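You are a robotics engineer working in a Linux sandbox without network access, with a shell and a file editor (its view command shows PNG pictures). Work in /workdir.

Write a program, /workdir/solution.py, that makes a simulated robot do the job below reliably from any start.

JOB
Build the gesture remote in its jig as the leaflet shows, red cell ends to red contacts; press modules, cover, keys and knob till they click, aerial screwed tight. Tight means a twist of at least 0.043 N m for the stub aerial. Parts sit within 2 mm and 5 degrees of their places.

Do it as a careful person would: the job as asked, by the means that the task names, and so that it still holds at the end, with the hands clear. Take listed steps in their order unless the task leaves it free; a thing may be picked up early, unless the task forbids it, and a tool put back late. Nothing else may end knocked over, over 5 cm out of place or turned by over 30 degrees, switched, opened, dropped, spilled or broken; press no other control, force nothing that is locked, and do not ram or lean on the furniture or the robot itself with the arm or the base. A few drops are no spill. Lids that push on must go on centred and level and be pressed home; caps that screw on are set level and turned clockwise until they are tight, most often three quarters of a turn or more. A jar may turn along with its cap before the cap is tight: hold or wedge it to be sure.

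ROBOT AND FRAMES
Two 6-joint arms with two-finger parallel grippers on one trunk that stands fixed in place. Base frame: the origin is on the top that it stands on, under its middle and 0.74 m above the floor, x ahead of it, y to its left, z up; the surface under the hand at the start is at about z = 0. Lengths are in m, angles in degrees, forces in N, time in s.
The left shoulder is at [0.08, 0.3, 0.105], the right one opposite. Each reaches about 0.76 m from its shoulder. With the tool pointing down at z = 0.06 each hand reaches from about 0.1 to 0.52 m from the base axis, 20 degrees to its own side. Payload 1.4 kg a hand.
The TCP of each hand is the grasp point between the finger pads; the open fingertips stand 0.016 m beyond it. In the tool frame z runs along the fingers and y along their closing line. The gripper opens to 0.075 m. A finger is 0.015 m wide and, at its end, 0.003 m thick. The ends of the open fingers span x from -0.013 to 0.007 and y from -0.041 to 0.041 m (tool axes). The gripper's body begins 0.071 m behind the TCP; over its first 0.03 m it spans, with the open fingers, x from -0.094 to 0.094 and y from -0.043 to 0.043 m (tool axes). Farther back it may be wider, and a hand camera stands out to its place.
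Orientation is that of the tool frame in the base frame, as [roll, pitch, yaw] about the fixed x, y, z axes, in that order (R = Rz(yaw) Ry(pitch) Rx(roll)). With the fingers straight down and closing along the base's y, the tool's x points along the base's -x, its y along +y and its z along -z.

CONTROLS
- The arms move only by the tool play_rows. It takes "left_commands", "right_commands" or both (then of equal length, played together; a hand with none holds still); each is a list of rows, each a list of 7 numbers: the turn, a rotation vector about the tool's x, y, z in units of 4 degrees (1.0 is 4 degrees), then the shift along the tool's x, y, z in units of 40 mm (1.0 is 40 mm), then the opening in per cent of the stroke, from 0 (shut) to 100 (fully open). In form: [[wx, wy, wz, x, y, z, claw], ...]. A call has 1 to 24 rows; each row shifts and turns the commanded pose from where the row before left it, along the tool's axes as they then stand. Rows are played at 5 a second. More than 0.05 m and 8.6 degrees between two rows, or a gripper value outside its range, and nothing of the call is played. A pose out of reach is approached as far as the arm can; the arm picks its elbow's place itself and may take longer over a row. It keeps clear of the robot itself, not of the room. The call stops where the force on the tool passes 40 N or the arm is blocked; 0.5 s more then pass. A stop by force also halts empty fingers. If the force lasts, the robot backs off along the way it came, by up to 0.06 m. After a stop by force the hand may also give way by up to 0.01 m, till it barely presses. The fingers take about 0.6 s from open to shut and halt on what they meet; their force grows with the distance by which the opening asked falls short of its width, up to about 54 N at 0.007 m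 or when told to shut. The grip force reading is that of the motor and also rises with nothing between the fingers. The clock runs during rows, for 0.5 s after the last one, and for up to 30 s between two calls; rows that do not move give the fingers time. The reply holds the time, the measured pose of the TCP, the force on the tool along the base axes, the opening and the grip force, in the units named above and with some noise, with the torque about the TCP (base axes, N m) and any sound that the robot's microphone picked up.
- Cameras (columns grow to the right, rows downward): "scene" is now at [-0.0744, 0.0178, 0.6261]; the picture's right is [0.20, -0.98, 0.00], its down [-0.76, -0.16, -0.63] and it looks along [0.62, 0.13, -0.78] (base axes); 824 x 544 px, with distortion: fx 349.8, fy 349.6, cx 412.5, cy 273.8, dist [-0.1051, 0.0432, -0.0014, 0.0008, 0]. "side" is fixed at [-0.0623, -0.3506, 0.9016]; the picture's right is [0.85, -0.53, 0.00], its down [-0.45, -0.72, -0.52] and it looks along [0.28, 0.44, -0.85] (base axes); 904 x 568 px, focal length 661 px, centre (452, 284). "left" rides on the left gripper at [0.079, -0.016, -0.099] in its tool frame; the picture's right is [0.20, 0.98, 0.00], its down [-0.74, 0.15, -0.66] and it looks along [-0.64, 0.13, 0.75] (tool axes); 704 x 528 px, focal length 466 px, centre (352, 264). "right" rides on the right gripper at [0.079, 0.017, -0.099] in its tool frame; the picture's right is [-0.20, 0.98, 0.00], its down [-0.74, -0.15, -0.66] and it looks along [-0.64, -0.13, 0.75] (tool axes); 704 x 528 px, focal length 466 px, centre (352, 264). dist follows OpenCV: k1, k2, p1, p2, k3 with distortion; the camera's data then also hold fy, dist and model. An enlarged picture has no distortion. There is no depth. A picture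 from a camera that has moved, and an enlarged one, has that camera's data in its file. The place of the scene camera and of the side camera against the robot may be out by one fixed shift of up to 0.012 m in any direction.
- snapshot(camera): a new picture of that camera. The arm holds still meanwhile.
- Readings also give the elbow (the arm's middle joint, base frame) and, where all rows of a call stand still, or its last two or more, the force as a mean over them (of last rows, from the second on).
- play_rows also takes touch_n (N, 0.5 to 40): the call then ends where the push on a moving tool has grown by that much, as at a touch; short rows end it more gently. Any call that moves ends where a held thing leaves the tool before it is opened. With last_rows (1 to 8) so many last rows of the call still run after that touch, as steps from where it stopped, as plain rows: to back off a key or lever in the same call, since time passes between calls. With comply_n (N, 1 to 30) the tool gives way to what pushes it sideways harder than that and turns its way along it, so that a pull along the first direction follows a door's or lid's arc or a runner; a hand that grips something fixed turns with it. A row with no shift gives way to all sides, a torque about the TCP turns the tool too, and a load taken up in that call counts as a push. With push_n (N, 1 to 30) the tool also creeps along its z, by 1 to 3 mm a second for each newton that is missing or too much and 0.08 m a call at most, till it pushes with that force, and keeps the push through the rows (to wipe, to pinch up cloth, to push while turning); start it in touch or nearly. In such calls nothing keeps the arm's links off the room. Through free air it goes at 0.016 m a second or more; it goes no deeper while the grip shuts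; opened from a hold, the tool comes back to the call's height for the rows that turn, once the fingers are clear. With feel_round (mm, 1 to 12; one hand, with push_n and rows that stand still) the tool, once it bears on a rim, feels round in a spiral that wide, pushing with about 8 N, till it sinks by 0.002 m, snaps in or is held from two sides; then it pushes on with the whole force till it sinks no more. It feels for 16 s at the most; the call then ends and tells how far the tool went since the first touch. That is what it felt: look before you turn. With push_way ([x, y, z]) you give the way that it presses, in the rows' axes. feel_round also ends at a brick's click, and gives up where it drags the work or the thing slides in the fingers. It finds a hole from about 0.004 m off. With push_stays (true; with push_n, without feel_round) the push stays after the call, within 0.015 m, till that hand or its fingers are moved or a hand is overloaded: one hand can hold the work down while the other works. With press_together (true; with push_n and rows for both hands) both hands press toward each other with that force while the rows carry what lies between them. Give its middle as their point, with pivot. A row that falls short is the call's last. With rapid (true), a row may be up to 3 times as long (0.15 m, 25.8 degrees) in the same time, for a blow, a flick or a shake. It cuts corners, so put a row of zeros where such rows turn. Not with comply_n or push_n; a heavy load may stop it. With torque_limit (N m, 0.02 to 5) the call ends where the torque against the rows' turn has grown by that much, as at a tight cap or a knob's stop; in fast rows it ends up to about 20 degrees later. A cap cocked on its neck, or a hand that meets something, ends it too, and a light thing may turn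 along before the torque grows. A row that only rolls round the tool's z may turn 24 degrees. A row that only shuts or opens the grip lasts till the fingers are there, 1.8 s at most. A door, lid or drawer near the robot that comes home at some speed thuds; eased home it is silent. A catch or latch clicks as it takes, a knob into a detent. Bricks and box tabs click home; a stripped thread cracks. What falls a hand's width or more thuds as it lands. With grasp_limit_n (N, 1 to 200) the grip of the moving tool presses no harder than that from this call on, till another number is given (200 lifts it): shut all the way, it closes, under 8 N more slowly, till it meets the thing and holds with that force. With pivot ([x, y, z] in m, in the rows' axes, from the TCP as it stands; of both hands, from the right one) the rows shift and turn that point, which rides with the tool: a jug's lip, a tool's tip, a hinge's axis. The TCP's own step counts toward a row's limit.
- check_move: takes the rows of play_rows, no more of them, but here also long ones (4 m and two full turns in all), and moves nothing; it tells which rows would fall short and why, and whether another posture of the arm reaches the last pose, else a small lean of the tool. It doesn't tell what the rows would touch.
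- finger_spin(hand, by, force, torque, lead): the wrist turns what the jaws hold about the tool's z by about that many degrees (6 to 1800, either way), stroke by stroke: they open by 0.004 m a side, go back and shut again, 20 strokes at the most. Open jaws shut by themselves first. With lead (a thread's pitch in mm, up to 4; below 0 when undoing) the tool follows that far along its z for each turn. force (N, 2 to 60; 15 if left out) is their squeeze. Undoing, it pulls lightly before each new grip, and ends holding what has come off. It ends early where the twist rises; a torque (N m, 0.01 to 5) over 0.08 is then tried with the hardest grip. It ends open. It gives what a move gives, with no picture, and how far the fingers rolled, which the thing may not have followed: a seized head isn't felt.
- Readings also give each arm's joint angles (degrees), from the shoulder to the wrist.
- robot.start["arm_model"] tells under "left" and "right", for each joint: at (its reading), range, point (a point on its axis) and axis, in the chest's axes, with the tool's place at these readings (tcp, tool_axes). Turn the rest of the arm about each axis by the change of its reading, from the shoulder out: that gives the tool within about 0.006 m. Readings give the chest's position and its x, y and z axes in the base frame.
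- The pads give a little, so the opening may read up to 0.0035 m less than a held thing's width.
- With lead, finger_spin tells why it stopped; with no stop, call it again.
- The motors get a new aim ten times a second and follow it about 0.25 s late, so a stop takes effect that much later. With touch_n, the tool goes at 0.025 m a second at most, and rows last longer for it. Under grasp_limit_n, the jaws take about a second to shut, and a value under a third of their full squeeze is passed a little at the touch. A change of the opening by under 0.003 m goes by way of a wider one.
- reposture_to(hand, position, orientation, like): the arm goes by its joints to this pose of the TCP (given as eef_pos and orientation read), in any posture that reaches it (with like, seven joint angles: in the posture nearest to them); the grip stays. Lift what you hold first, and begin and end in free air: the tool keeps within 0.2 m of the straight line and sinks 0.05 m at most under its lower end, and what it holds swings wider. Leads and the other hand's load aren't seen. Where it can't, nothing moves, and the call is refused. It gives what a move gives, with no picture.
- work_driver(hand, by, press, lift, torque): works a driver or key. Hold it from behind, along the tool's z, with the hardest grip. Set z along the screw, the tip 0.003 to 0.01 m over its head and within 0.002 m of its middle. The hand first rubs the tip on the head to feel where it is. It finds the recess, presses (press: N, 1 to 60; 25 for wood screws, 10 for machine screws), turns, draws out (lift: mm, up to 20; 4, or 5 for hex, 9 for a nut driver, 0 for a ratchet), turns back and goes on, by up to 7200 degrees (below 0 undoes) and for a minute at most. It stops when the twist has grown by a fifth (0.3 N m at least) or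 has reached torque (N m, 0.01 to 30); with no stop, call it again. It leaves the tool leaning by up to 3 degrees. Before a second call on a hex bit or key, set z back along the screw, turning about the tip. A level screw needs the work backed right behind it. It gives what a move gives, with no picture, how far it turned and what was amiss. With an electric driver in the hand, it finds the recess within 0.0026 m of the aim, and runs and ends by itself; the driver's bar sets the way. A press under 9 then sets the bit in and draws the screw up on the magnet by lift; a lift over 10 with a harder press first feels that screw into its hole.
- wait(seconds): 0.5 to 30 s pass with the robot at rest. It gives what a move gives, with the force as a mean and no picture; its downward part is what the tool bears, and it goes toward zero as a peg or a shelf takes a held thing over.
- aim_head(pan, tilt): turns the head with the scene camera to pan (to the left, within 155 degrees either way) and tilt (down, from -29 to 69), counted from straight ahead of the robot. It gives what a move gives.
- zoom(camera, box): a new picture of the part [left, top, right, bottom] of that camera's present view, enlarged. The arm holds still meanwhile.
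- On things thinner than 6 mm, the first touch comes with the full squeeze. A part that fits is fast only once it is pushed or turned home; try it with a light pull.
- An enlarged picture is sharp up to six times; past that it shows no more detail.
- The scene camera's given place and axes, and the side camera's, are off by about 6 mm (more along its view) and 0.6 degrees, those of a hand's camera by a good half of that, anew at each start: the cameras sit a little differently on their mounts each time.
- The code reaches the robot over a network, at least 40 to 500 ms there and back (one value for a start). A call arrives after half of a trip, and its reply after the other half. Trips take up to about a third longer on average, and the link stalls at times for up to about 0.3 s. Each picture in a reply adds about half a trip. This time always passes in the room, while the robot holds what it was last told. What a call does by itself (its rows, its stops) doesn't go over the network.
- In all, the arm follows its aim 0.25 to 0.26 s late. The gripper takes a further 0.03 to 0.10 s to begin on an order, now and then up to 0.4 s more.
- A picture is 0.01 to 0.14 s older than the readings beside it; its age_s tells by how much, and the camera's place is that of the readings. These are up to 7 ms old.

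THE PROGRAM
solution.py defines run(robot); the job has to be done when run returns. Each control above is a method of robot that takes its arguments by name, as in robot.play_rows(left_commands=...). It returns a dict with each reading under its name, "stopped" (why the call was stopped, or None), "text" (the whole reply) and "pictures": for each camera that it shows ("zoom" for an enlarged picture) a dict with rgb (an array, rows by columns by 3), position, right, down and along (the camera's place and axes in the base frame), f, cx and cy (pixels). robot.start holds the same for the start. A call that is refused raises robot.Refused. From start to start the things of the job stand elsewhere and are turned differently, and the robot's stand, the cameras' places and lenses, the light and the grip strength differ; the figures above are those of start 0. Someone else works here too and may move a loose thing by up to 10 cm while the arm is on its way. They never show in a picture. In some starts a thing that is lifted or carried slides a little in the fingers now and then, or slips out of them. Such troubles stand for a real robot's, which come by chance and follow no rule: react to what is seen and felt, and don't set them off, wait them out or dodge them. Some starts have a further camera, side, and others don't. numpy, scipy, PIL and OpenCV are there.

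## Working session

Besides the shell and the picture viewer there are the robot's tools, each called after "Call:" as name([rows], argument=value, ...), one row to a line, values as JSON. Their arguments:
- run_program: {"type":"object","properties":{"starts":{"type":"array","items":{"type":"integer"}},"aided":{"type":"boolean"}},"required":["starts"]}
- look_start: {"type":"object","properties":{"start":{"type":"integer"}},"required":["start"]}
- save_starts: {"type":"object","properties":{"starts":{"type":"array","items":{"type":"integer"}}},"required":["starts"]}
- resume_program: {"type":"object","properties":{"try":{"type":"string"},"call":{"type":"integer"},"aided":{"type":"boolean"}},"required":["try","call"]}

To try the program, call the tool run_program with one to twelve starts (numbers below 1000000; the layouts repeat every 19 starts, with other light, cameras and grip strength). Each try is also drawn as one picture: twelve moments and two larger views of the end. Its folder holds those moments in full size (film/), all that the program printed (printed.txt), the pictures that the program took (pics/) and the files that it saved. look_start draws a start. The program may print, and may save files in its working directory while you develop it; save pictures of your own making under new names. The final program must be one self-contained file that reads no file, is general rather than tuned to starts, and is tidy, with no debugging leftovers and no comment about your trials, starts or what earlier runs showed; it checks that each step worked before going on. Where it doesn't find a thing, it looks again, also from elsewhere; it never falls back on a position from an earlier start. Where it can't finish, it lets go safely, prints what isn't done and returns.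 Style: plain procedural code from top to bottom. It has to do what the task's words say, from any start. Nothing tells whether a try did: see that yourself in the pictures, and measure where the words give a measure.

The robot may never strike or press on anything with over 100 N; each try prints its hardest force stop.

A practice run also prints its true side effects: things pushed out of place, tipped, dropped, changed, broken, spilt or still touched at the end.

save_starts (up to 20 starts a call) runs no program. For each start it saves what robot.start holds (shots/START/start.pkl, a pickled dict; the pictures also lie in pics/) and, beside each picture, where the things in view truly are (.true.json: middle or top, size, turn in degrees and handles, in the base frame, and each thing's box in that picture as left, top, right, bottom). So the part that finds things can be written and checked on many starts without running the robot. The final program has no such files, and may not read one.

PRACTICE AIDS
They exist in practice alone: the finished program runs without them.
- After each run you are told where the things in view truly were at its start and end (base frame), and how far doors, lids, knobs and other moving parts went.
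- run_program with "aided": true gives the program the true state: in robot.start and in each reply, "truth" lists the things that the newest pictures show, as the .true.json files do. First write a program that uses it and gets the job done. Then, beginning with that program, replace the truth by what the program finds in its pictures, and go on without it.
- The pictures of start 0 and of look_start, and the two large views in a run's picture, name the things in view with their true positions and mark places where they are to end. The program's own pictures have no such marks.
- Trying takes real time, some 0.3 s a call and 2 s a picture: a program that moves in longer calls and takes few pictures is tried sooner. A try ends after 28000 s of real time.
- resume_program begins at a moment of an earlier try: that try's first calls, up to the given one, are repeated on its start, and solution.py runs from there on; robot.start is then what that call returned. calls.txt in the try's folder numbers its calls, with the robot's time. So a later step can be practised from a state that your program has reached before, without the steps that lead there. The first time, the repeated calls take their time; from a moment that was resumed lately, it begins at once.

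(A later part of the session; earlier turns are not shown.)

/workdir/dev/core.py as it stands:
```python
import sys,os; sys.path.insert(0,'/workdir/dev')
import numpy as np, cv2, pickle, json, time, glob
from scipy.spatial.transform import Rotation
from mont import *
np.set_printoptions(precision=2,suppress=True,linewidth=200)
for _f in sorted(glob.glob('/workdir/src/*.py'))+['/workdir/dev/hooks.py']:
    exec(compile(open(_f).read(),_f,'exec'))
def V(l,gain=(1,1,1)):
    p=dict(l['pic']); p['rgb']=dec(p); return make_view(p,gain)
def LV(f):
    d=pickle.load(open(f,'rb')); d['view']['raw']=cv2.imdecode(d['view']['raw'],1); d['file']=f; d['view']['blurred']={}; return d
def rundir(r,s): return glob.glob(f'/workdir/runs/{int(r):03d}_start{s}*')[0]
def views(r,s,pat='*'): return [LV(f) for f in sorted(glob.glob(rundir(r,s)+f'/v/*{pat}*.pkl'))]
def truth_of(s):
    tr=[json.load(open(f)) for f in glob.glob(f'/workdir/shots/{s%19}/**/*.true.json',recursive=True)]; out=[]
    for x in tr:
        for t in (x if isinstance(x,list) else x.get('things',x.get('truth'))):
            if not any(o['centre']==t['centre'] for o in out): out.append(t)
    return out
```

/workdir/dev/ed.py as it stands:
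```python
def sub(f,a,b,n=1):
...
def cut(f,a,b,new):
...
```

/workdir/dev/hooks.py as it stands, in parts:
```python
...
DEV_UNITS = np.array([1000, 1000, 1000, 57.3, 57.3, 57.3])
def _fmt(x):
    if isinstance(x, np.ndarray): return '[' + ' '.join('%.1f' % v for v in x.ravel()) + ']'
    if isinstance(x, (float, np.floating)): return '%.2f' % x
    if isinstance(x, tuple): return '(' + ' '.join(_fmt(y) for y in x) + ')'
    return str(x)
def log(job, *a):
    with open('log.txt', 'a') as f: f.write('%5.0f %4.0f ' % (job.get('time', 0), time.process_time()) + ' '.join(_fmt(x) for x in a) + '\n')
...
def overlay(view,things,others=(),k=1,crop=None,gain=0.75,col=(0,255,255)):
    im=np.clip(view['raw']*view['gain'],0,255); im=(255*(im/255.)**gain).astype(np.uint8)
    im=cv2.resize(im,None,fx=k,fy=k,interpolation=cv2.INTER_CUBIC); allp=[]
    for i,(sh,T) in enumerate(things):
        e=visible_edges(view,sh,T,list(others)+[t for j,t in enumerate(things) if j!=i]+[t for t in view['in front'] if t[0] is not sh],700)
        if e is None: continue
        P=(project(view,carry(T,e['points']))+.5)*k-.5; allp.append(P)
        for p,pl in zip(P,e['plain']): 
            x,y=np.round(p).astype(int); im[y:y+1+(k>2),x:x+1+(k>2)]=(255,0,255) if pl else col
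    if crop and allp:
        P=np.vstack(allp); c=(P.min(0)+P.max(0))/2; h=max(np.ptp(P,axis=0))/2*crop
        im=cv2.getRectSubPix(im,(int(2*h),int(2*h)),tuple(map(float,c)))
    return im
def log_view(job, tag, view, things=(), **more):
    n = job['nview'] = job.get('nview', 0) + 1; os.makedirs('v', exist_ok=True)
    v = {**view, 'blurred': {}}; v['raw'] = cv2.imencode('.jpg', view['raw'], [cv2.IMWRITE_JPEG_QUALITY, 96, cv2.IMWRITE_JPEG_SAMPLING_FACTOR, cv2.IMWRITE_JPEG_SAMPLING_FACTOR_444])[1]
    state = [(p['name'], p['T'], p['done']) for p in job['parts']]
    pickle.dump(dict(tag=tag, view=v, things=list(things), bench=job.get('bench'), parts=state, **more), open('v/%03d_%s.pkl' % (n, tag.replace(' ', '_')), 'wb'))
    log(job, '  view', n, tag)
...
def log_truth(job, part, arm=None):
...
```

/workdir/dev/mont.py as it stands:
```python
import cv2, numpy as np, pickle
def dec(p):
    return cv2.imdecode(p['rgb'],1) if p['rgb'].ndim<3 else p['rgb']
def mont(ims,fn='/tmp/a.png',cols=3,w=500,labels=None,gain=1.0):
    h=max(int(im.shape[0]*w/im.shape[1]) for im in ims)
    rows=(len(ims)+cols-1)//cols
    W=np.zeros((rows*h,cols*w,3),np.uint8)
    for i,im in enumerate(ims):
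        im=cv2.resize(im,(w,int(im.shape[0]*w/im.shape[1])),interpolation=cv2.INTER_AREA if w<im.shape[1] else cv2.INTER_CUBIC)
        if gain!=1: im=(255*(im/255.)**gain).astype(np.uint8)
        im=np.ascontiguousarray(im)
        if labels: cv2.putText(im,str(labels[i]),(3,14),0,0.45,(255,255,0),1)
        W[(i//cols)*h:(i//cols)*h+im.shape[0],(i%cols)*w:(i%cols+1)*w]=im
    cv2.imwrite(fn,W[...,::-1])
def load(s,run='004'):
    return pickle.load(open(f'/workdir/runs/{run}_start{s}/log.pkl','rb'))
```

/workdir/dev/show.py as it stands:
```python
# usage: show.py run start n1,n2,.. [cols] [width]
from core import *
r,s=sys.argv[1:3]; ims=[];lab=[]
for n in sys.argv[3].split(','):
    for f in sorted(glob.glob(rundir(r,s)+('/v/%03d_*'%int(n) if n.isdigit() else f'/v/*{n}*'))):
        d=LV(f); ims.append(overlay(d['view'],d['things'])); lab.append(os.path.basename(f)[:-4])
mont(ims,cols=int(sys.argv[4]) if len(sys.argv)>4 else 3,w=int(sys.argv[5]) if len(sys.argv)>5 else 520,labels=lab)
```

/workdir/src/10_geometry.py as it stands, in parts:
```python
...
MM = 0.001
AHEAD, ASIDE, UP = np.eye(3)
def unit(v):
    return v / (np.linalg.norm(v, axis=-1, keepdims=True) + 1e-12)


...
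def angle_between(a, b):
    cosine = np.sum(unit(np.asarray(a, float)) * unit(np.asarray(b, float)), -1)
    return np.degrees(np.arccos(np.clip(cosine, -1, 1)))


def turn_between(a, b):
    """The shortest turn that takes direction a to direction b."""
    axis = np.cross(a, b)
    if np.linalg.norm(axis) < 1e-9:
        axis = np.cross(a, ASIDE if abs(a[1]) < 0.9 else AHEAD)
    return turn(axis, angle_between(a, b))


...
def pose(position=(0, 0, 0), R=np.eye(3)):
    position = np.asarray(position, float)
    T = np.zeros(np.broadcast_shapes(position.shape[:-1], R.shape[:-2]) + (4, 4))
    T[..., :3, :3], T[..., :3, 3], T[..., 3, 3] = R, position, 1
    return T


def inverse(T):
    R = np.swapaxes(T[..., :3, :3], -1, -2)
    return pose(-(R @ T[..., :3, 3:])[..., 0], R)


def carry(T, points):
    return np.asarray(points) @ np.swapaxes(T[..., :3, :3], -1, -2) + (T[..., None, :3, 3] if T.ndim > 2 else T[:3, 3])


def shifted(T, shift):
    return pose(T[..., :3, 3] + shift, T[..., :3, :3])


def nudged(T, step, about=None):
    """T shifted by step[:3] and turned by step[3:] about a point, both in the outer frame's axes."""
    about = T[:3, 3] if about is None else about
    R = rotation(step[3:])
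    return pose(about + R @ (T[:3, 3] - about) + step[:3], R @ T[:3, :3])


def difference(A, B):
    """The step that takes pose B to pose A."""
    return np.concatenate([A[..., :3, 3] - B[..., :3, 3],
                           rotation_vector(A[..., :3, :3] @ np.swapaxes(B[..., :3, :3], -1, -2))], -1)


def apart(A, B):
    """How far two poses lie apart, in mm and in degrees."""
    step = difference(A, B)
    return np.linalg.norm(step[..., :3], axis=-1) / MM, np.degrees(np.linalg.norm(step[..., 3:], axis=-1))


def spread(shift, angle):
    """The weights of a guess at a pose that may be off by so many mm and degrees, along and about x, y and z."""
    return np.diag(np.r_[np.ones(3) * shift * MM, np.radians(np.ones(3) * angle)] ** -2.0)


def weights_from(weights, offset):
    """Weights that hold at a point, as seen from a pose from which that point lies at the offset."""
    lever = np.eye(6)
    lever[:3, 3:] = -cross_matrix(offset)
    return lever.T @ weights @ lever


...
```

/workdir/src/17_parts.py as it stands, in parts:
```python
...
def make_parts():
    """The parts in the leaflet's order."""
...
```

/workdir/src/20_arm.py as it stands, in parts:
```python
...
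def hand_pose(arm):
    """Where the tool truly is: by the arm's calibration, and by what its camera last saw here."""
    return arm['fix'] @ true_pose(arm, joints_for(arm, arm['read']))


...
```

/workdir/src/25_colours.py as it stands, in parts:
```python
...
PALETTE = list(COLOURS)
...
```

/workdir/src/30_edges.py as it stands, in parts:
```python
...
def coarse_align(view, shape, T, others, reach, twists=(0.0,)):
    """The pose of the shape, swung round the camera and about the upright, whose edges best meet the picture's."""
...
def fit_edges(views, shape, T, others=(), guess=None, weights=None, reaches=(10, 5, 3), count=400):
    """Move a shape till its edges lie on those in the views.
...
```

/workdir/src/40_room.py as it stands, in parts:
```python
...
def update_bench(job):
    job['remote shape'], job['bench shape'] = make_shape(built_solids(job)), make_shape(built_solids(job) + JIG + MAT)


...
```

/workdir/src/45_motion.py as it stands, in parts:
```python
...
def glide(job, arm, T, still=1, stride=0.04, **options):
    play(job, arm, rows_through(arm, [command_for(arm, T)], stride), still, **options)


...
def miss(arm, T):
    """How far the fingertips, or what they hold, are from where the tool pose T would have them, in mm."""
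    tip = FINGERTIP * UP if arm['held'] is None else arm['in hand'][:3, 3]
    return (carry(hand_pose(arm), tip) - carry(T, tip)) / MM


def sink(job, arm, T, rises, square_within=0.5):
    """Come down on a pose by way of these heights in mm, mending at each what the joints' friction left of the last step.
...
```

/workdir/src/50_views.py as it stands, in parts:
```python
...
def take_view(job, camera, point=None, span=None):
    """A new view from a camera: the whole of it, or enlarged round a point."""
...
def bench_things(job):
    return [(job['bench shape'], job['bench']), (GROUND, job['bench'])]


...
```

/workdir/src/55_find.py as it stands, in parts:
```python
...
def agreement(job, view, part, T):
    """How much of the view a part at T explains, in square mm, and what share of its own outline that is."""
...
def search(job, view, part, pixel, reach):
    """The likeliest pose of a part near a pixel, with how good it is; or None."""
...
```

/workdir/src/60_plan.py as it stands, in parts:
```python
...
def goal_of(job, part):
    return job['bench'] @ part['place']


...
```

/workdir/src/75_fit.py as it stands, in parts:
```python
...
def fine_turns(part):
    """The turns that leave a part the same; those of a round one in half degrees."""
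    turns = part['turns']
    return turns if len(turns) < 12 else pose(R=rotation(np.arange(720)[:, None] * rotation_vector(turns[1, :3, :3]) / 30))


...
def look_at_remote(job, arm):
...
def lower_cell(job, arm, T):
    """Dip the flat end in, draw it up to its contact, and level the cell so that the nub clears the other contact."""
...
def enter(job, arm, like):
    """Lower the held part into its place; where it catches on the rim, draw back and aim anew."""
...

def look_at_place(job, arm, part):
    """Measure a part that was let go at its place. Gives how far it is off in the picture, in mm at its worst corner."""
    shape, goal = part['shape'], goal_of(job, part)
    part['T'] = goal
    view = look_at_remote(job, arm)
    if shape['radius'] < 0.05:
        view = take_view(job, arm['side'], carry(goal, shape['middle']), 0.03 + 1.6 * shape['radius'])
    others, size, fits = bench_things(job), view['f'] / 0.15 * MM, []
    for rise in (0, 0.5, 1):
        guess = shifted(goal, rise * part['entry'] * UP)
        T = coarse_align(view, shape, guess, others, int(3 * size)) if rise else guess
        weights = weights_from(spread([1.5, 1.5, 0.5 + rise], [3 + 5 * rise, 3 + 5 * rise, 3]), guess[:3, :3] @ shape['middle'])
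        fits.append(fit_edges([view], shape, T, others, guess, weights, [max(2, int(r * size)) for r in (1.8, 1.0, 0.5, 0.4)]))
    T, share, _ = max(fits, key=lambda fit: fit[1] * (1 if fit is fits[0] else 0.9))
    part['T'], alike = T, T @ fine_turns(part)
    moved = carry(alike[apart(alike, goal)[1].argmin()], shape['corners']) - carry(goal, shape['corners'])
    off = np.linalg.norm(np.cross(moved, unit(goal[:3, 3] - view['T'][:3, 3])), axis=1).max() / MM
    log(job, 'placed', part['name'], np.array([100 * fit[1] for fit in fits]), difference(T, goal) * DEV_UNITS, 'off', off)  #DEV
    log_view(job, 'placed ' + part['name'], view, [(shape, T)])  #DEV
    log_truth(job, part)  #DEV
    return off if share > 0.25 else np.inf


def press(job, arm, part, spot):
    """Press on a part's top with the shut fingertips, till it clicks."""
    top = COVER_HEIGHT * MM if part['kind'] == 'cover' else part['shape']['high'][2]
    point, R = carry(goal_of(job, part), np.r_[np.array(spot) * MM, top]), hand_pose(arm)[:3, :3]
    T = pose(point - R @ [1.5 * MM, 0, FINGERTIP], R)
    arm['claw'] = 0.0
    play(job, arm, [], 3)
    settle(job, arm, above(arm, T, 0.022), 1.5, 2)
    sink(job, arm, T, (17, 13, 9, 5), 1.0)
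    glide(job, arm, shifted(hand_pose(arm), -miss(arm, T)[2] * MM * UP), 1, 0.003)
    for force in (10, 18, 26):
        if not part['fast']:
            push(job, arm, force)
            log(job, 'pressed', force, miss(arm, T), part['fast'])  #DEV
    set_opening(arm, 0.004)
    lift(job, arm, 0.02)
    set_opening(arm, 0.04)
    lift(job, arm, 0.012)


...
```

```bash
cd /workdir; cat runs/016_start*/log.txt runs/015_start*/log.txt | grep 'in hand' | python -c "
import sys,re,collections,numpy as np
d=collections.defaultdict(list)
for l in sys.stdin:
    m=re.search(r'in hand (.*?) (\d\.\d\d) \[(.*?)\]',l); d[m[1]].append([float(m[2])]+[float(x) for x in m[3].split()])
np.set_printoptions(precision=1,suppress=True,linewidth=200)
for k,v in d.items():
    v=np.array(v); print('%-14s'%k,len(v),'share',np.percentile(v[:,0]*100,[0,25,50,100]),'rms',np.sqrt((v[:,1:]**2).mean(0)),'max',np.abs(v[:,1:]).max(0))
"; ls runs/011_start*/v | grep -c hand; du -sh runs; grep -h 'in hand' runs/011_start*/log.txt runs/012*/log.txt | grep -i white | cut -c1-150
```

```text
cell           65 share [10. 44. 50. 63.] rms [0.8 0.3 2.2 0.6 3.8 0.7] max [ 2.8  1.1 14.4  2.1 29.6  3.4]
board          8 share [39.  42.8 44.  45. ] rms [0.6 0.1 0.4 0.3 0.2 0.2] max [1.3 0.1 0.9 0.8 0.4 0.3]
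screen module  4 share [44. 47. 49. 58.] rms [0.5 0.1 1.4 0.3 0.2 0.2] max [0.8 0.2 1.9 0.4 0.4 0.3]
tilt module    5 share [32. 33. 36. 46.] rms [0.3 0.1 0.8 0.5 0.7 0.6] max [0.5 0.3 1.3 1.1 1.3 0.9]
radio module   4 share [38.  39.5 40.  41. ] rms [0.5 0.1 0.5 0.2 0.4 0.2] max [0.6 0.2 0.7 0.3 0.8 0.4]
buzzer         4 share [48.  54.7 58.  66. ] rms [0.8 0.1 0.5 0.6 0.2 3.9] max [1.3 0.2 0.9 0.8 0.3 6.5]
cover          4 share [61.  61.8 64.  68. ] rms [0.4 0.2 1.1 0.1 0.2 0.3] max [0.8 0.3 2.2 0.3 0.3 0.5]
blue key       4 share [59.  62.8 66.  69. ] rms [1.5 0.1 0.9 0.6 0.3 0.1] max [3.  0.1 1.7 1.1 0.4 0.1]
purple key     4 share [50. 56. 58. 59.] rms [0.4 0.1 0.4 0.5 0.6 0.3] max [0.7 0.2 0.5 1.  0.9 0.5]
yellow key     4 share [53.  58.2 61.  64. ] rms [0.2 0.1 0.3 0.3 0.4 0. ] max [0.4 0.2 0.6 0.6 0.8 0. ]
green key      5 share [43. 49. 49. 55.] rms [1.  0.1 1.1 0.2 1.2 0.1] max [2.2 0.1 2.3 0.5 2.2 0.2]
red key        4 share [47.  51.5 53.5 55. ] rms [0.3 0.1 0.2 0.5 0.7 0.1] max [0.6 0.2 0.4 0.8 1.  0.1]
white key      8 share [23.  33.8 36.5 82. ] rms [ 2.2  0.2  2.   0.6 15.5  0.3] max [ 6.   0.4  5.   1.  42.3  0.7]
knob           4 share [35.  39.5 41.5 42. ] rms [0.6 0.1 0.2 0.3 0.2 0.2] max [0.9 0.1 0.3 0.5 0.4 0.3]
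aerial         30 share [40. 59. 62. 77.] rms [0.8 0.2 0.9 0.3 0.5 0.2] max [2.8 0.4 3.7 1.5 2.4 0.4]
103
794M	runs
  993   65 in hand white key 0.28 [1.7 -0.3 0.0 1.9 10.2 -0.2] w 15.00
 1000   66 in hand white key 0.27 [-0.5 -0.7 0.8 1.7 -7.3 -0.3] w 15.00
 1062   57 in hand white key 0.14 [-2.6 -0.6 -2.5 1.4 1.1 0.0] w 0.00
 1070   57 in hand white key 0.11 [1.5 -0.2 1.0 0.1 0.7 -0.1] w 0.00
  927   56 in hand white key 0.73 [-0.4 0.1 -0.4 0.4 -0.4 0.1] w 14.90
  935   56 in hand white key 0.79 [0.0 0.0 -0.1 -0.0 -0.0 0.1] w 14.90
```

```bash
cd /workdir; cat > /tmp/t.py <<'EOF'
import sys; sys.path.insert(0,'/workdir/dev')
from core import *
import core
parts=make_parts(); p=[x for x in parts if x['name']=='white key'][0]; sh=p['shape']
fs=sorted(glob.glob('runs/01[1-6]*/v/*hand_white*.pkl')); rng=np.random.default_rng(0)
orig=core.visible_edges
def ve(view,shape,T,others=(),count=500):
    e=orig(view,shape,T,others,count)
    if e is not None and MODE:
        n=e['names']; w=PALETTE.index('white'); dark=np.isin(n,[PALETTE.index(c) for c in ('cover','black','finger')])
        e['plain']=e['plain']|((n==w).any(0)&(~dark.any(0) if MODE==1 else True))
    return e
core.visible_edges=ve
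ims=[]
for f in fs:
    d=LV(f); v=d['view']; hand=v['in front'][0][1]; T0=d['things'][0][1]
    job={'parts':make_parts()}
    for q,(nm,T,done) in zip(job['parts'],d['parts']): q['done']=done
    job['bench']=d['bench']; update_bench(job); others=bench_things(job)
    mid=carry(T0,sh['middle']); up=T0[:3,2] if angle_between(T0[:3,2],-hand[:3,2])>50 else -hand[:3,2]
    base=pose(mid,turn_between(T0[:3,2],up)@T0[:3,:3])@pose(-sh['middle'])
    size=v['f']/0.14*MM; pads=carry(hand,0.012*UP); axes=np.kron(np.eye(2),hand[:3,:3]); row=[]
    for MODE in (0,1,2):
        res=[]
        for k in range(6):
            g=shifted(base,hand[:3,:3]@(rng.normal(0,1,3)*[1,0.2,1]*MM))
            w=weights_from(axes@spread([2,0.8,2],[1.5,2,1.5])@axes.T,pads-g[:3,3])
            T=core.coarse_align(v,sh,g,others,int(5*size))
            T,s,_=core.fit_edges([v],sh,T,others,g,w,[max(2,int(r*size)) for r in (1.8,1.0,0.5,0.4)])
            res.append((s,T))
        P=np.array([carry(inverse(hand),carry(T,sh['middle']))/MM for s,T in res]); best=max(res,key=lambda r:r[0])
        row.append('%.2f-%.2f sd %.1f pitch %.1f'%(min(r[0] for r in res),best[0],np.linalg.norm(P.std(0)),np.mean([angle_between(T[:3,2],up) for s,T in res])))
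        if MODE==1: ims.append(overlay(v,[(sh,best[1])],crop=1.5))
    print(f[5:17],f[-22:-19],' | '.join(row))
mont(ims,cols=7,w=240)
EOF
python /tmp/t.py
```

```text
011_start0/v 154 0.29-0.41 sd 0.6 pitch 4.8 | 0.51-0.52 sd 0.0 pitch 0.6 | 0.51-0.52 sd 0.0 pitch 0.6
011_start0/v 156 0.15-0.37 sd 2.7 pitch 2.4 | 0.53-0.54 sd 0.0 pitch 0.3 | 0.54-0.55 sd 0.0 pitch 0.3
011_start18/ 131 0.07-0.20 sd 2.9 pitch 1.2 | 0.08-0.21 sd 2.7 pitch 1.1 | 0.23-0.25 sd 1.4 pitch 1.9
011_start18/ 133 0.12-0.14 sd 2.5 pitch 1.3 | 0.13-0.14 sd 2.4 pitch 1.2 | 0.18-0.19 sd 1.7 pitch 1.8
011_start8/v 128 0.72-0.73 sd 0.0 pitch 0.5 | 0.76-0.77 sd 0.0 pitch 0.5 | 0.79-0.79 sd 0.0 pitch 0.5
011_start8/v 130 0.78-0.79 sd 0.0 pitch 0.5 | 0.78-0.79 sd 0.0 pitch 0.5 | 0.80-0.80 sd 0.0 pitch 0.5
016_start27/ 139 0.56-0.56 sd 0.0 pitch 0.5 | 0.61-0.62 sd 0.0 pitch 0.4 | 0.61-0.62 sd 0.0 pitch 0.4
016_start27/ 141 0.64-0.64 sd 0.0 pitch 0.4 | 0.64-0.64 sd 0.0 pitch 0.4 | 0.68-0.68 sd 0.0 pitch 0.4
016_start37/ 215 0.21-0.30 sd 3.2 pitch 5.4 | 0.58-0.58 sd 0.0 pitch 0.8 | 0.56-0.57 sd 0.0 pitch 0.8
016_start37/ 216 0.26-0.41 sd 2.6 pitch 1.6 | 0.55-0.56 sd 0.0 pitch 0.9 | 0.53-0.54 sd 0.0 pitch 0.9
016_start37/ 218 0.77-0.77 sd 0.0 pitch 0.7 | 0.77-0.77 sd 0.0 pitch 0.7 | 0.77-0.78 sd 0.0 pitch 0.7
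016_start37/ 226 0.82-0.82 sd 0.0 pitch 0.0 | 0.84-0.84 sd 0.0 pitch 0.0 | 0.85-0.85 sd 0.0 pitch 0.0
016_start37/ 230 0.28-0.46 sd 2.2 pitch 2.1 | 0.60-0.60 sd 0.0 pitch 0.1 | 0.59-0.59 sd 0.0 pitch 0.1
016_start37/ 232 0.22-0.45 sd 2.8 pitch 5.5 | 0.63-0.63 sd 0.0 pitch 0.3 | 0.62-0.63 sd 0.0 pitch 0.3
```

View /tmp/a.png

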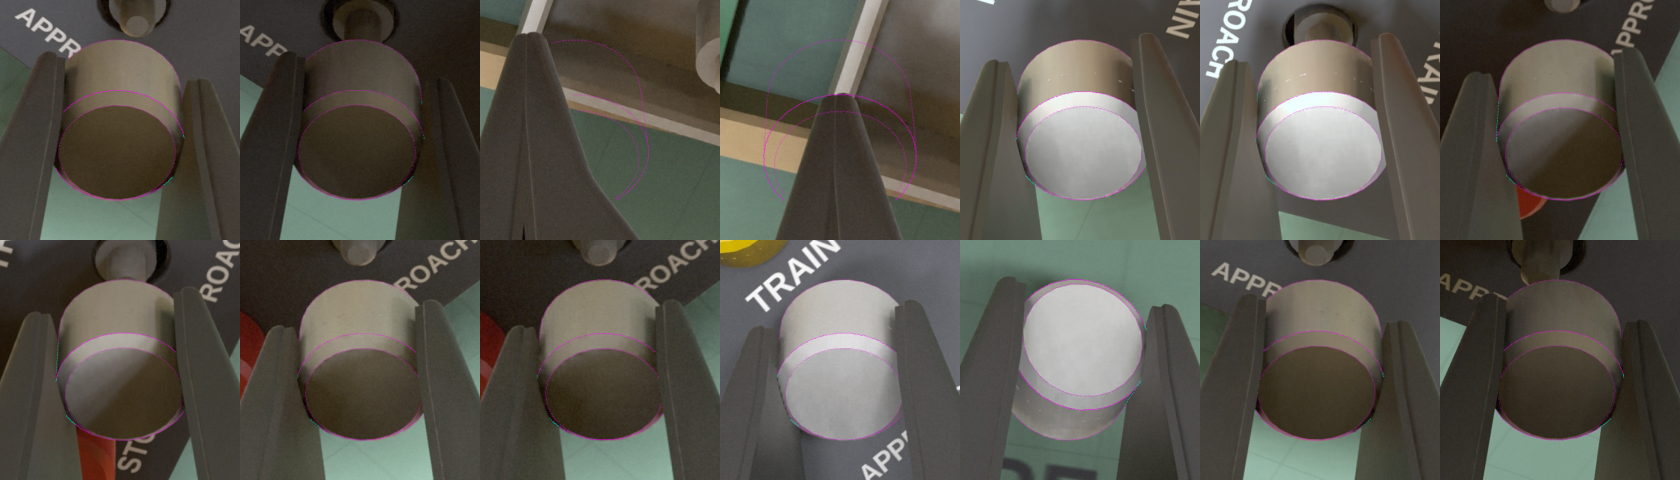

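```bash
cd /workdir; cat > /tmp/t.py <<'EOF'
import sys; sys.path.insert(0,'/workdir/dev')
from core import *
import core, collections
parts={p['name']:p for p in make_parts()}
fs=sorted(glob.glob('runs/01[1456]*/v/*hand_*.pkl')); rng=np.random.default_rng(0)
orig=core.visible_edges
def ve(view,shape,T,others=(),count=500):
    e=orig(view,shape,T,others,count)
    if e is not None:
        n=e['names']
        if MODE==0: e['plain']=e['plain']|(n==PALETTE.index('white')).any(0)
        if MODE==1: e['plain']=e['plain']|~np.isin(n,[PALETTE.index(c) for c in ('cover','black','finger')]).any(0)|(n==PALETTE.index('white')).any(0)
        if MODE==2: e['plain']=e['plain']|True
    return e
core.visible_edges=ve
R=collections.defaultdict(list); cnt=collections.Counter(); job={'parts':make_parts()}
for f in fs:
    if 'start18' in f: continue
    d=LV(f); name=d['tag'][5:]; p=parts[name]; sh=p['shape']
    cnt[name,f[:16]]+=1
    if cnt[name,f[:16]]>3: continue
    v=d['view']; hand=v['in front'][0][1]; T0=d['things'][0][1]
    for q,(nm,T,done) in zip(job['parts'],d['parts']): q['done']=done
    job['bench']=d['bench']; update_bench(job); others=bench_things(job)
    size=v['f']/0.14*MM; pads=carry(hand,0.012*UP); axes=np.kron(np.eye(2),hand[:3,:3]); row=[]
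    gs=[shifted(T0,hand[:3,:3]@(np.array(s)*MM)) for s in [(0,0,0),(1.5,0,1),(-1.5,0,-1),(1,0,-1.5),(-1,0,1.5)]]
    for MODE in (0,1,2):
        res=[]
        for g in gs:
            w=weights_from(axes@spread([2,0.8,2],[1.5,3,1.5])@axes.T,pads-g[:3,3])
            T=core.coarse_align(v,sh,g,others,int(5*size))
            T,s,_=core.fit_edges([v],sh,T,others,g,w,[max(2,int(r*size)) for r in (1.8,1.0,0.5,0.4)])
            res.append((s,T))
        P=np.array([carry(inverse(hand),carry(T,sh['middle']))/MM for s,T in res])
        row+=[np.mean([r[0] for r in res]),np.linalg.norm(P.std(0))]
    R[name].append(row)
for k,r in R.items():
    r=np.array(r); print('%-14s'%k,len(r),' | '.join('share %.2f min %.2f sd %.2f max %.1f'%(r[:,i].mean(),r[:,i].min(),r[:,i+1].mean(),r[:,i+1].max()) for i in (0,2,4)))
EOF
time python /tmp/t.py
```

```text
cell           30 share 0.49 min 0.35 sd 0.09 max 0.2 | share 0.53 min 0.40 sd 0.08 max 0.6 | share 0.49 min 0.32 sd 0.34 max 1.4
board          9 share 0.42 min 0.37 sd 0.05 max 0.1 | share 0.42 min 0.37 sd 0.04 max 0.1 | share 0.43 min 0.39 sd 0.05 max 0.1
screen module  8 share 0.44 min 0.32 sd 0.11 max 0.3 | share 0.42 min 0.29 sd 0.11 max 0.3 | share 0.43 min 0.30 sd 0.17 max 0.3
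tilt module    10 share 0.39 min 0.28 sd 0.16 max 0.3 | share 0.38 min 0.28 sd 0.18 max 0.5 | share 0.43 min 0.33 sd 0.20 max 0.4
radio module   9 share 0.44 min 0.37 sd 0.21 max 0.4 | share 0.46 min 0.39 sd 0.19 max 0.4 | share 0.47 min 0.40 sd 0.50 max 1.2
buzzer         8 share 0.59 min 0.48 sd 0.04 max 0.1 | share 0.59 min 0.48 sd 0.04 max 0.1 | share 0.67 min 0.54 sd 0.03 max 0.1
cover          9 share 0.66 min 0.61 sd 0.02 max 0.0 | share 0.66 min 0.61 sd 0.02 max 0.0 | share 0.63 min 0.58 sd 0.02 max 0.0
blue key       6 share 0.65 min 0.59 sd 0.03 max 0.1 | share 0.66 min 0.59 sd 0.04 max 0.1 | share 0.69 min 0.64 sd 0.04 max 0.1
purple key     8 share 0.60 min 0.50 sd 0.07 max 0.3 | share 0.61 min 0.52 sd 0.06 max 0.2 | share 0.67 min 0.55 sd 0.04 max 0.1
yellow key     8 share 0.57 min 0.46 sd 0.03 max 0.1 | share 0.58 min 0.45 sd 0.03 max 0.1 | share 0.60 min 0.52 sd 0.04 max 0.1
green key      9 share 0.47 min 0.37 sd 0.05 max 0.1 | share 0.49 min 0.38 sd 0.06 max 0.1 | share 0.52 min 0.41 sd 0.08 max 0.2
red key        8 share 0.54 min 0.45 sd 0.04 max 0.1 | share 0.56 min 0.47 sd 0.04 max 0.1 | share 0.58 min 0.48 sd 0.04 max 0.0
white key      9 share 0.55 min 0.31 sd 0.25 max 1.0 | share 0.55 min 0.31 sd 0.25 max 1.0 | share 0.55 min 0.31 sd 0.25 max 1.0
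knob           8 share 0.41 min 0.34 sd 0.02 max 0.0 | share 0.41 min 0.34 sd 0.02 max 0.0 | share 0.48 min 0.44 sd 0.03 max 0.1
aerial         11 share 0.67 min 0.54 sd 0.05 max 0.1 | share 0.68 min 0.59 sd 0.06 max 0.1 | share 0.69 min 0.59 sd 0.08 max 0.1
real	2m54.313s
user	5m40.355s
sys	0m4.318s
```

```bash
cd /workdir; grep -n "plain = " src/30_edges.py; sed -n '/^def lower_cell/,/^def enter/p' src/75_fit.py; cat dev/ed.py; ls runs | tr '\n' ' '
```

```text
99:    plain = ~(np.linalg.norm(step, axis=1) > 0.35) | (names[0] == names[1])
117:    plain = edges['plain'][:, None]
def lower_cell(job, arm, T):
    """Dip the flat end in, draw it up to its contact, and level the cell so that the nub clears the other contact."""
    cell = release_pose(job, arm['held'])
    redward, flat_end = cell[:3, 0] * MM, carry(cell, -25 * MM * AHEAD)
    trials = np.array([nudged(T, np.r_[0, 0, 0, np.radians(dip) * np.cross(cell[:3, 0], UP)], flat_end) for dip in (9, 6, 3, 0)])
    choice = np.r_[joint_room(joints_to_reach(arm, shifted(trials[:3], 0.01 * UP))) > 0, True].argmax()
    dipped = trials[choice]
    sink(job, arm, shifted(dipped, (2.5 - 0.5 * choice) * redward), (13, 10, 7.5, 4.5, 2))
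    glide(job, arm, shifted(dipped, 2 * MM * UP - 2.4 * redward), stride=0.003)
    log(job, 'drawn', choice, miss(arm, dipped))  #DEV
    glide(job, arm, shifted(T, 1.5 * MM * UP - 2.4 * redward), stride=0.003)
    sink(job, arm, shifted(T, -2.2 * redward), [0], 3)


def enter(job, arm, like):
def sub(f,a,b,n=1):
    f='/workdir/'+('' if '/' in f else 'src/')+f; s=open(f).read(); assert a in s,(f,a); open(f,'w').write(s.replace(a,b) if n==0 else s.replace(a,b,n))
def cut(f,a,b,new):
    f='/workdir/'+('' if '/' in f else 'src/')+f; s=open(f).read(); i=s.index(a); j=s.index(b,i+1) if b else len(s); open(f,'w').write(s[:i]+new+s[j:])
002_start8 003_start1 003_start5 003_start8 004_start2 004_start3 004_start7 004_start8 005_start0 005_start7 006_start0 006_start8 007_start0 007_start8 008_start0 009_start0 010_start0 011_start0 011_start18 011_start8 012_start8 014_start27 014_start37 015_start20 015_start27 015_start37 016_start20 016_start27 016_start37 
```

```bash
cd /workdir; cat > /tmp/e.py <<'EOF'
import sys; sys.path.insert(0,'dev')
from ed import *
sub('30_edges.py', "| (names[0] == names[1])\n", "| (names[0] == names[1]) | (names == PALETTE.index('white')).any(0)\n")
cut('75_fit.py', "def lower_cell(", "def enter(", '''def lower_cell(job, arm, T):
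    """The flat end goes in first with room to spare, and is then drawn up to its contact so that the nub clears the other."""
    redward = goal_of(job, arm['held'])[:3, 0] * MM
    sink(job, arm, shifted(T, 1.5 * redward), (11, 9, 7.5, 4.2))
    glide(job, arm, shifted(hand_pose(arm), -5 * redward), stride=0.003)
    log(job, 'drawn', miss(arm, T))  #DEV
    for _ in range(2):
        if miss(arm, T)[2] > 0.8:
            glide(job, arm, shifted(hand_pose(arm), -miss(arm, T)[2] * MM * UP), stride=0.003)


''')
cut('75_fit.py', "def look_at_place(", "def press(", '''def fit_at_place(job, view, part):
    """Measure a part that should sit in its place. Gives how far it is off in the picture, in mm at its worst corner."""
    shape, goal = part['shape'], goal_of(job, part)
    others, size, fits = bench_things(job), view['f'] / 0.15 * MM, []
    for rise, dip in [(0, 0), (0.5, 0), (1, 0)] + [(0.3, 8), (0.47, 13), (0.47, -13)] * (part['kind'] == 'cell'):
        guess = nudged(goal, np.r_[rise * part['entry'] * UP, -np.radians(dip) * goal[:3, 1]])
        T = coarse_align(view, shape, guess, others, int(3 * size)) if rise else guess
        weights = weights_from(spread([1.5, 1.5, 0.5 + rise], [3 + 5 * rise, 3 + 5 * rise, 3]), guess[:3, :3] @ shape['middle'])
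        T, share, _ = fit_edges([view], shape, T, others, guess, weights, [max(2, int(r * size)) for r in (1.8, 1.0, 0.5, 0.4)])
        fits.append((share * (0.92 if rise else 1) + 0.5 * agreement(job, view, part, T)[1], share, T))
    _, share, T = max(fits, key=lambda fit: fit[0])
    part['T'], alike = T, T @ fine_turns(part)
    moved = carry(alike[apart(alike, goal)[1].argmin()], shape['corners']) - carry(goal, shape['corners'])
    off = np.linalg.norm(np.cross(moved, unit(goal[:3, 3] - view['T'][:3, 3])), axis=1).max() / MM
    log(job, 'placed', part['name'], np.array([100 * fit[0] for fit in fits]), share, difference(T, goal) * DEV_UNITS, 'off', off)  #DEV
    return off if share > 0.25 else np.inf


def look_at_place(job, arm, part):
    shape, part['T'] = part['shape'], goal_of(job, part)
    view = look_at_remote(job, arm)
    if shape['radius'] < 0.05:
        view = take_view(job, arm['side'], carry(part['T'], shape['middle']), 0.03 + 1.6 * shape['radius'])
    off = fit_at_place(job, view, part)
    log_view(job, 'placed ' + part['name'], view, [(shape, part['T'])])  #DEV
    log_truth(job, part)  #DEV
    return off


''')
EOF
python /tmp/e.py; cat > dev/t19.py <<'EOF'
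# offline test of fit_at_place on saved 'placed' views
from core import *
import core, re
core.log=lambda job,*a: L.append(' '.join(core._fmt(x) for x in a))
job={'parts':make_parts()}
for rd in sorted(glob.glob('/workdir/runs/%s_*'%sys.argv[1])):
    lines=open(rd+'/log.txt').read().split('\n')
    for f in sorted(glob.glob(rd+'/v/*placed_%s*.pkl'%sys.argv[2])):
        d=LV(f); n=int(os.path.basename(f)[:3]); i=[k for k,l in enumerate(lines) if ' view %d placed'%n in l][0]
        tr=re.search(r'truth .*?(\[.*?\])',lines[i+1]); old=re.search(r'off (\S+)',lines[i-1])
        for q,(nm,T,done) in zip(job['parts'],d['parts']): q['done']=done; q['T']=T
        job['bench']=d['bench']; update_bench(job)
        p=[q for q in job['parts'] if q['T'] is not None and np.allclose(q['T'],d['things'][0][1])][0]
        L=[]; off=core.fit_at_place(job,d['view'],p)
        print(rd[-11:],n,tr and tr[1],'old',old and old[1],L[0][7:])
EOF
cd dev; python t19.py '01[456]' cell | cut -c1-170
```

```text
014_start27 32 [3.2 -10.8 -0.4] old 2.86 cell [86.9 71.2 46.8 73.1 42.4 66.0] 0.44 [0.1 1.4 -0.7 3.1 1.8 0.9] off 1.87
014_start27 77 [5.2 -10.9 5.6] old 11.99 cell [62.5 87.9 49.9 70.1 55.1 93.4] 0.63 [1.7 -0.6 5.5 11.8 3.1 -3.8] off 7.45
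014_start27 85 [3.2 -10.9 -0.4] old 2.33 cell [92.1 85.7 60.3 80.3 61.1 76.4] 0.49 [-0.3 0.4 -0.8 1.4 -7.3 -0.5] off 0.68
014_start37 45 [-5.8 6.0 -0.4] old 1.15 cell [116.4 90.4 79.9 105.9 86.1 82.3] 0.71 [0.1 -0.3 -0.4 -0.7 3.0 0.0] off 0.24
014_start37 53 [-5.8 5.0 -0.4] old 0.81 cell [105.4 86.0 65.3 95.2 61.6 79.5] 0.63 [-0.2 -0.4 -0.8 -0.3 11.8 0.1] off 0.37
014_start37 61 [-5.8 5.4 -0.4] old 2.53 cell [109.5 85.1 72.8 101.2 98.5 76.7] 0.67 [0.6 -0.6 -1.1 -1.5 4.5 -0.4] off 0.62
015_start20 33 [-8.3 -9.7 -0.4] old 0.84 cell [114.1 87.0 80.0 102.0 96.4 75.3] 0.72 [-0.5 -0.3 -0.4 -0.9 2.8 -0.7] off 0.84
015_start20 41 [-7.3 -10.1 5.6] old 6.10 cell [43.5 76.8 74.3 74.7 75.7 46.5] 0.49 [0.9 -0.4 6.3 7.1 1.7 -1.3] off 6.10
015_start27 36 [2.2 -10.1 5.6] old 5.54 cell [42.1 72.1 68.1 69.4 68.8 42.5] 0.42 [-0.1 -1.0 5.8 6.0 -3.8 0.0] off 5.57
015_start27 44 [7.2 -11.1 6.6] old 2.31 cell [27.1 29.4 26.4 33.4 34.2 22.3] 0.09 [2.4 0.7 5.5 10.6 -0.4 -1.8] off 7.62
015_start27 52 [3.2 -12.1 -0.4] old 1.47 cell [82.4 61.2 37.5 74.4 38.7 63.9] 0.40 [-0.3 -1.4 -0.8 -2.3 2.9 -0.6] off 1.56
015_start27 60 [4.2 -9.9 -0.4] old 0.69 cell [97.2 75.7 43.6 82.4 38.5 66.3] 0.57 [0.5 0.8 -0.7 1.9 4.9 0.6] off 0.94
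015_start37 45 [-5.8 5.0 -0.4] old 1.03 cell [116.5 87.0 81.4 84.6 85.5 83.9] 0.71 [-0.5 -0.4 0.6 -1.5 0.2 -0.1] off 1.03
015_start37 53 [-3.8 5.0 5.6] old 7.09 cell [39.2 79.7 72.3 78.9 77.7 39.9] 0.44 [2.0 -0.7 6.3 6.0 3.1 -4.2] off 7.08
015_start37 76 [-6.8 6.4 -0.4] old 0.49 cell [51.2 52.5 51.4 48.6 48.6 54.1] 0.24 [-1.1 -2.8 7.1 9.9 -0.5 1.0] off 8.54
016_start20 33 [-10.3 -10.8 5.6] old 6.84 cell [87.2 89.3 103.0 111.9 104.2 76.1] 0.75 [-2.3 -1.6 4.6 -14.1 -12.1 -2.9] off 7.42
016_start20 35 [-10.3 -10.8 5.6] old 6.89 cell [87.6 115.1 110.8 115.2 116.1 81.6] 0.77 [-2.3 -1.5 4.6 -13.7 9.2 -5.7] off 7.10
016_start20 43 [-9.3 -11.8 5.6] old 8.37 cell [81.6 108.5 85.2 112.3 104.5 72.2] 0.76 [-1.5 -3.0 4.5 -14.5 9.6 -3.5] off 8.59
016_start20 45 [-9.3 -11.8 5.6] old 7.15 cell [89.8 111.4 89.0 113.8 112.6 81.6] 0.76 [-1.4 -2.6 4.9 -13.4 10.7 -3.6] off 7.50
016_start20 53 [-8.3 -13.8 5.6] old 3.01 cell [84.8 88.8 81.9 88.6 109.6 72.6] 0.73 [0.1 -2.7 7.2 -14.0 -15.7 4.1] off 9.28
016_start20 61 [-8.3 -11.2 -0.4] old 0.31 cell [107.2 93.8 62.8 98.4 61.1 84.0] 0.69 [0.2 -0.2 -0.4 -0.0 2.7 0.2] off 0.31
016_start20 88 [-8.3 -13.8 5.6] old 9.30 cell [87.3 110.3 78.9 108.5 108.3 73.9] 0.73 [0.5 -3.1 6.8 -15.8 -4.0 2.5] off 9.35
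016_start20 96 [-7.3 -13.8 5.6] old 9.25 cell [85.4 88.4 83.1 86.6 105.4 72.1] 0.68 [0.5 -3.0 6.9 -16.4 -0.8 2.7] off 9.82
016_start20 98 [-7.3 -13.8 5.6] old 9.29 cell [89.5 111.1 89.3 89.6 111.3 74.9] 0.75 [0.2 -2.9 7.2 -15.9 15.6 0.4] off 9.30
016_start20 106 [-7.3 -11.8 5.6] old 8.09 cell [79.4 100.1 85.2 108.5 99.6 64.8] 0.75 [0.6 -2.7 4.5 -14.8 1.1 2.5] off 8.52
016_start20 108 [-7.3 -11.8 5.6] old 7.76 cell [94.1 109.1 87.2 107.6 107.9 73.7] 0.70 [0.3 -1.3 7.0 -14.7 -11.6 4.1] off 7.76
016_start20 116 [-7.3 -10.8 5.6] old 6.49 cell [88.0 113.3 108.9 111.8 112.7 75.4] 0.77 [1.0 -1.0 4.1 -13.0 8.5 1.7] off 6.50
016_start20 118 [-7.3 -10.8 5.6] old 6.02 cell [95.8 114.3 107.5 114.9 112.2 77.6] 0.77 [0.9 -1.0 3.9 -12.7 -5.4 3.3] off 6.10
016_start20 126 [-8.3 -10.8 5.6] old 6.98 cell [87.3 111.8 87.1 111.6 104.4 72.8] 0.76 [-0.4 -1.8 4.6 -13.5 11.5 -1.0] off 6.97
016_start20 128 [-8.3 -10.8 5.6] old 6.04 cell [98.0 111.2 93.5 109.6 111.6 76.5] 0.74 [-0.8 -0.7 6.7 -14.7 8.0 -0.9] off 6.48
016_start20 136 [-9.3 -11.8 5.6] old 6.82 cell [81.0 80.9 103.1 111.3 101.8 74.0] 0.77 [-1.6 -2.0 4.5 -14.2 -1.3 -2.5] off 7.55
016_start20 138 [-9.3 -11.8 5.6] old 6.72 cell [89.0 112.2 103.9 113.8 111.0 81.0] 0.76 [-1.7 -1.9 4.9 -13.0 -0.3 -2.7] off 6.88
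016_start20 146 [-8.3 -10.8 -0.4] old 0.88 cell [114.6 89.0 79.6 95.4 90.7 75.1] 0.73 [-0.3 -0.7 -0.3 -0.6 -2.8 -0.6] off 0.88
016_start27 28 [2.2 -11.8 -0.4] old 0.94 cell [91.5 73.9 46.3 67.4 48.1 63.1] 0.48 [-0.5 0.2 -0.0 1.6 0.5 0.5] off 0.95
016_start27 36 [3.2 -11.1 -0.4] old 0.88 cell [113.4 102.5 71.0 104.7 71.9 82.2] 0.70 [0.6 0.5 0.0 0.5 -1.5 0.1] off 0.89
016_start27 45 [3.2 -10.9 -0.4] old 0.20 cell [90.5 48.8 16.4 43.0 31.3 65.5] 0.53 [0.2 1.0 -0.8 0.1 -0.8 0.2] off 0.20
016_start37 45 [-5.8 2.0 5.6] old 2.51 cell [87.8 91.2 86.8 102.0 109.6 75.6] 0.71 [-0.5 -3.0 6.8 -16.5 7.0 -0.1] off 9.30
016_start37 53 [-4.8 7.0 5.6] old 5.44 cell [42.1 82.7 83.5 82.1 86.0 60.4] 0.50 [1.5 1.7 4.6 14.3 8.0 -0.9] off 5.91
016_start37 55 [-4.8 7.0 5.6] old 5.44 cell [52.6 81.8 80.6 80.4 85.9 58.1] 0.51 [1.3 1.9 5.2 14.6 2.9 -1.6] off 6.12
016_start37 63 [-4.8 7.0 5.6] old 6.61 cell [30.1 64.7 58.9 68.3 68.7 28.7] 0.35 [1.4 0.8 6.0 8.5 3.1 -2.6] off 6.71
016_start37 65 [-4.8 7.0 5.6] old 5.41 cell [53.8 80.5 79.8 80.9 89.2 56.3] 0.55 [1.5 1.5 4.9 14.5 8.7 -1.0] off 6.38
016_start37 73 [-5.8 6.0 5.6] old 4.97 cell [96.5 69.1 46.5 62.0 42.1 99.0] 0.62 [-0.2 0.1 4.8 -7.3 -0.3 2.4] off 5.47
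016_start37 81 [-5.8 4.4 5.6] old 7.09 cell [85.2 102.1 81.5 97.1 97.1 68.6] 0.69 [-0.0 -2.1 4.8 -12.9 -13.4 2.0] off 7.08
016_start37 83 [-5.8 4.4 5.6] old 6.44 cell [89.9 101.3 78.8 104.1 104.1 73.5] 0.70 [-0.3 -1.1 6.6 -13.8 -11.9 1.9] off 6.63
016_start37 91 [-5.8 5.4 -0.4] old 0.50 cell [108.9 82.0 71.6 95.1 92.5 75.4] 0.68 [0.4 -0.7 -0.8 -0.5 11.1 -0.2] off 0.47
016_start37 93 [-5.8 5.0 -0.4] old 0.38 cell [96.1 64.5 50.2 82.3 71.0 64.0] 0.66 [-0.3 0.1 0.0 0.5 -0.8 -0.1] off 0.38
```

```bash
cd /workdir; grep -n -B6 -A4 -E 'in hand cell 0\.[12]' runs/01[56]_start*/log.txt | grep -v 'locate\|remote\|checkp' | cut -c1-150 | head -50
```

```text
runs/016_start27/log.txt-201-  230   42    sink 0 [0.2 0.5 -0.0] [-0.4 0.2 -0.2]
runs/016_start27/log.txt-202-  232   42 grip 14.00 12.90 [0.0 0.9 -0.3] gap 5.00
runs/016_start27/log.txt-206-  242   43   view 38 aim
runs/016_start27/log.txt:207:  242   43 in hand cell 0.10 [-2.2 -0.6 -2.7 0.0 -3.1 0.2] w 12.90
runs/016_start27/log.txt-208-  242   43   view 39 hand cell
runs/016_start27/log.txt-209-  242   43 in hand cell 0.42 [0.1 1.1 14.4 -0.7 29.6 -3.4] w 12.90
runs/016_start27/log.txt-210-  242   43   view 40 hand cell
runs/016_start27/log.txt-211-  242   43 aimed 12.47 29.84
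```

```bash
cd /workdir; sed -n 190,235p runs/016_start27/log.txt | grep -v 'locate\|remote\|checkp\|search' | cut -c1-150; python dev/show.py 16 27 37,39,40,42 4 430
```

```text
  205   41 plan cell right 2.73 True tilt 0.01 582.17 86.56
  223   42   view 37 look cell
  223   42 look cell (0.56 0.68) [1.9 -0.2 -1.9] 0.58 -1.93
  223   42 plan cell right 1.94 True tilt 0.42 1.96 0.72
  226   42    sink 22.00 [-0.2 1.2 21.8] [-0.4 0.2 -0.0]
  227   42    sink 14 [0.3 0.5 14.8] [-0.5 0.3 -0.1]
  228   42    sink 9 [0.6 0.3 9.3] [-0.4 0.2 -0.3]
  229   42    sink 4 [-0.1 0.0 3.7] [-0.4 0.2 -0.1]
  230   42    sink 0 [0.2 0.5 -0.0] [-0.4 0.2 -0.2]
  232   42 grip 14.00 12.90 [0.0 0.9 -0.3] gap 5.00
  242   43   view 38 aim
  242   43 in hand cell 0.10 [-2.2 -0.6 -2.7 0.0 -3.1 0.2] w 12.90
  242   43   view 39 hand cell
  242   43 in hand cell 0.42 [0.1 1.1 14.4 -0.7 29.6 -3.4] w 12.90
  242   43   view 40 hand cell
  242   43 aimed 12.47 29.84
  247   43    sink 19.00 [0.2 -0.2 19.5] [0.2 -0.0 0.1]
  248   43    sink 16.00 [0.0 0.4 16.8] [0.3 -0.1 0.1]
  249   43    sink 13.00 [0.3 -0.2 14.1] [0.4 -0.2 0.1]
  249   43   view 41 aim
  249   43 in hand cell 0.50 [0.2 -0.3 -0.3 0.2 0.1 0.7] w 12.90
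  249   43   view 42 hand cell
  249   43 aimed 12.27 29.81
  251   43    sink 7.50 [-0.1 4.8 9.6] [1.6 -0.4 0.6]
  252   43    sink 4.50 [-0.2 -0.2 4.8] [-0.3 -0.1 0.3]
  253   43    sink 2 [-0.7 -0.8 3.2] [-0.5 0.1 0.2]
  255   43 drawn 0 [-1.1 -0.1 -0.8]
  257   44    sink 0 [-1.2 0.4 -3.1] [0.0 0.3 -0.5]
  257   44 lowered cell [-1.2 2.6 -3.1]
  257   44   view 43 lowered cell
  257   44    truth cell [3.2 -10.9 1.6] yaw -92.00 tilt 5 z [3.0 21.0]
  257   44 release gap 2.00
  260   44   view 44 aim
  260   44 placed cell [51.9 15.6 9.4] [0.2 1.0 -0.8 0.1 -0.3 0.1] off 0.20
  260   44   view 45 placed cell
  260   44    truth cell [3.2 -10.9 -0.4] yaw -90.00 tilt 1 z [3.0 17.0]
```

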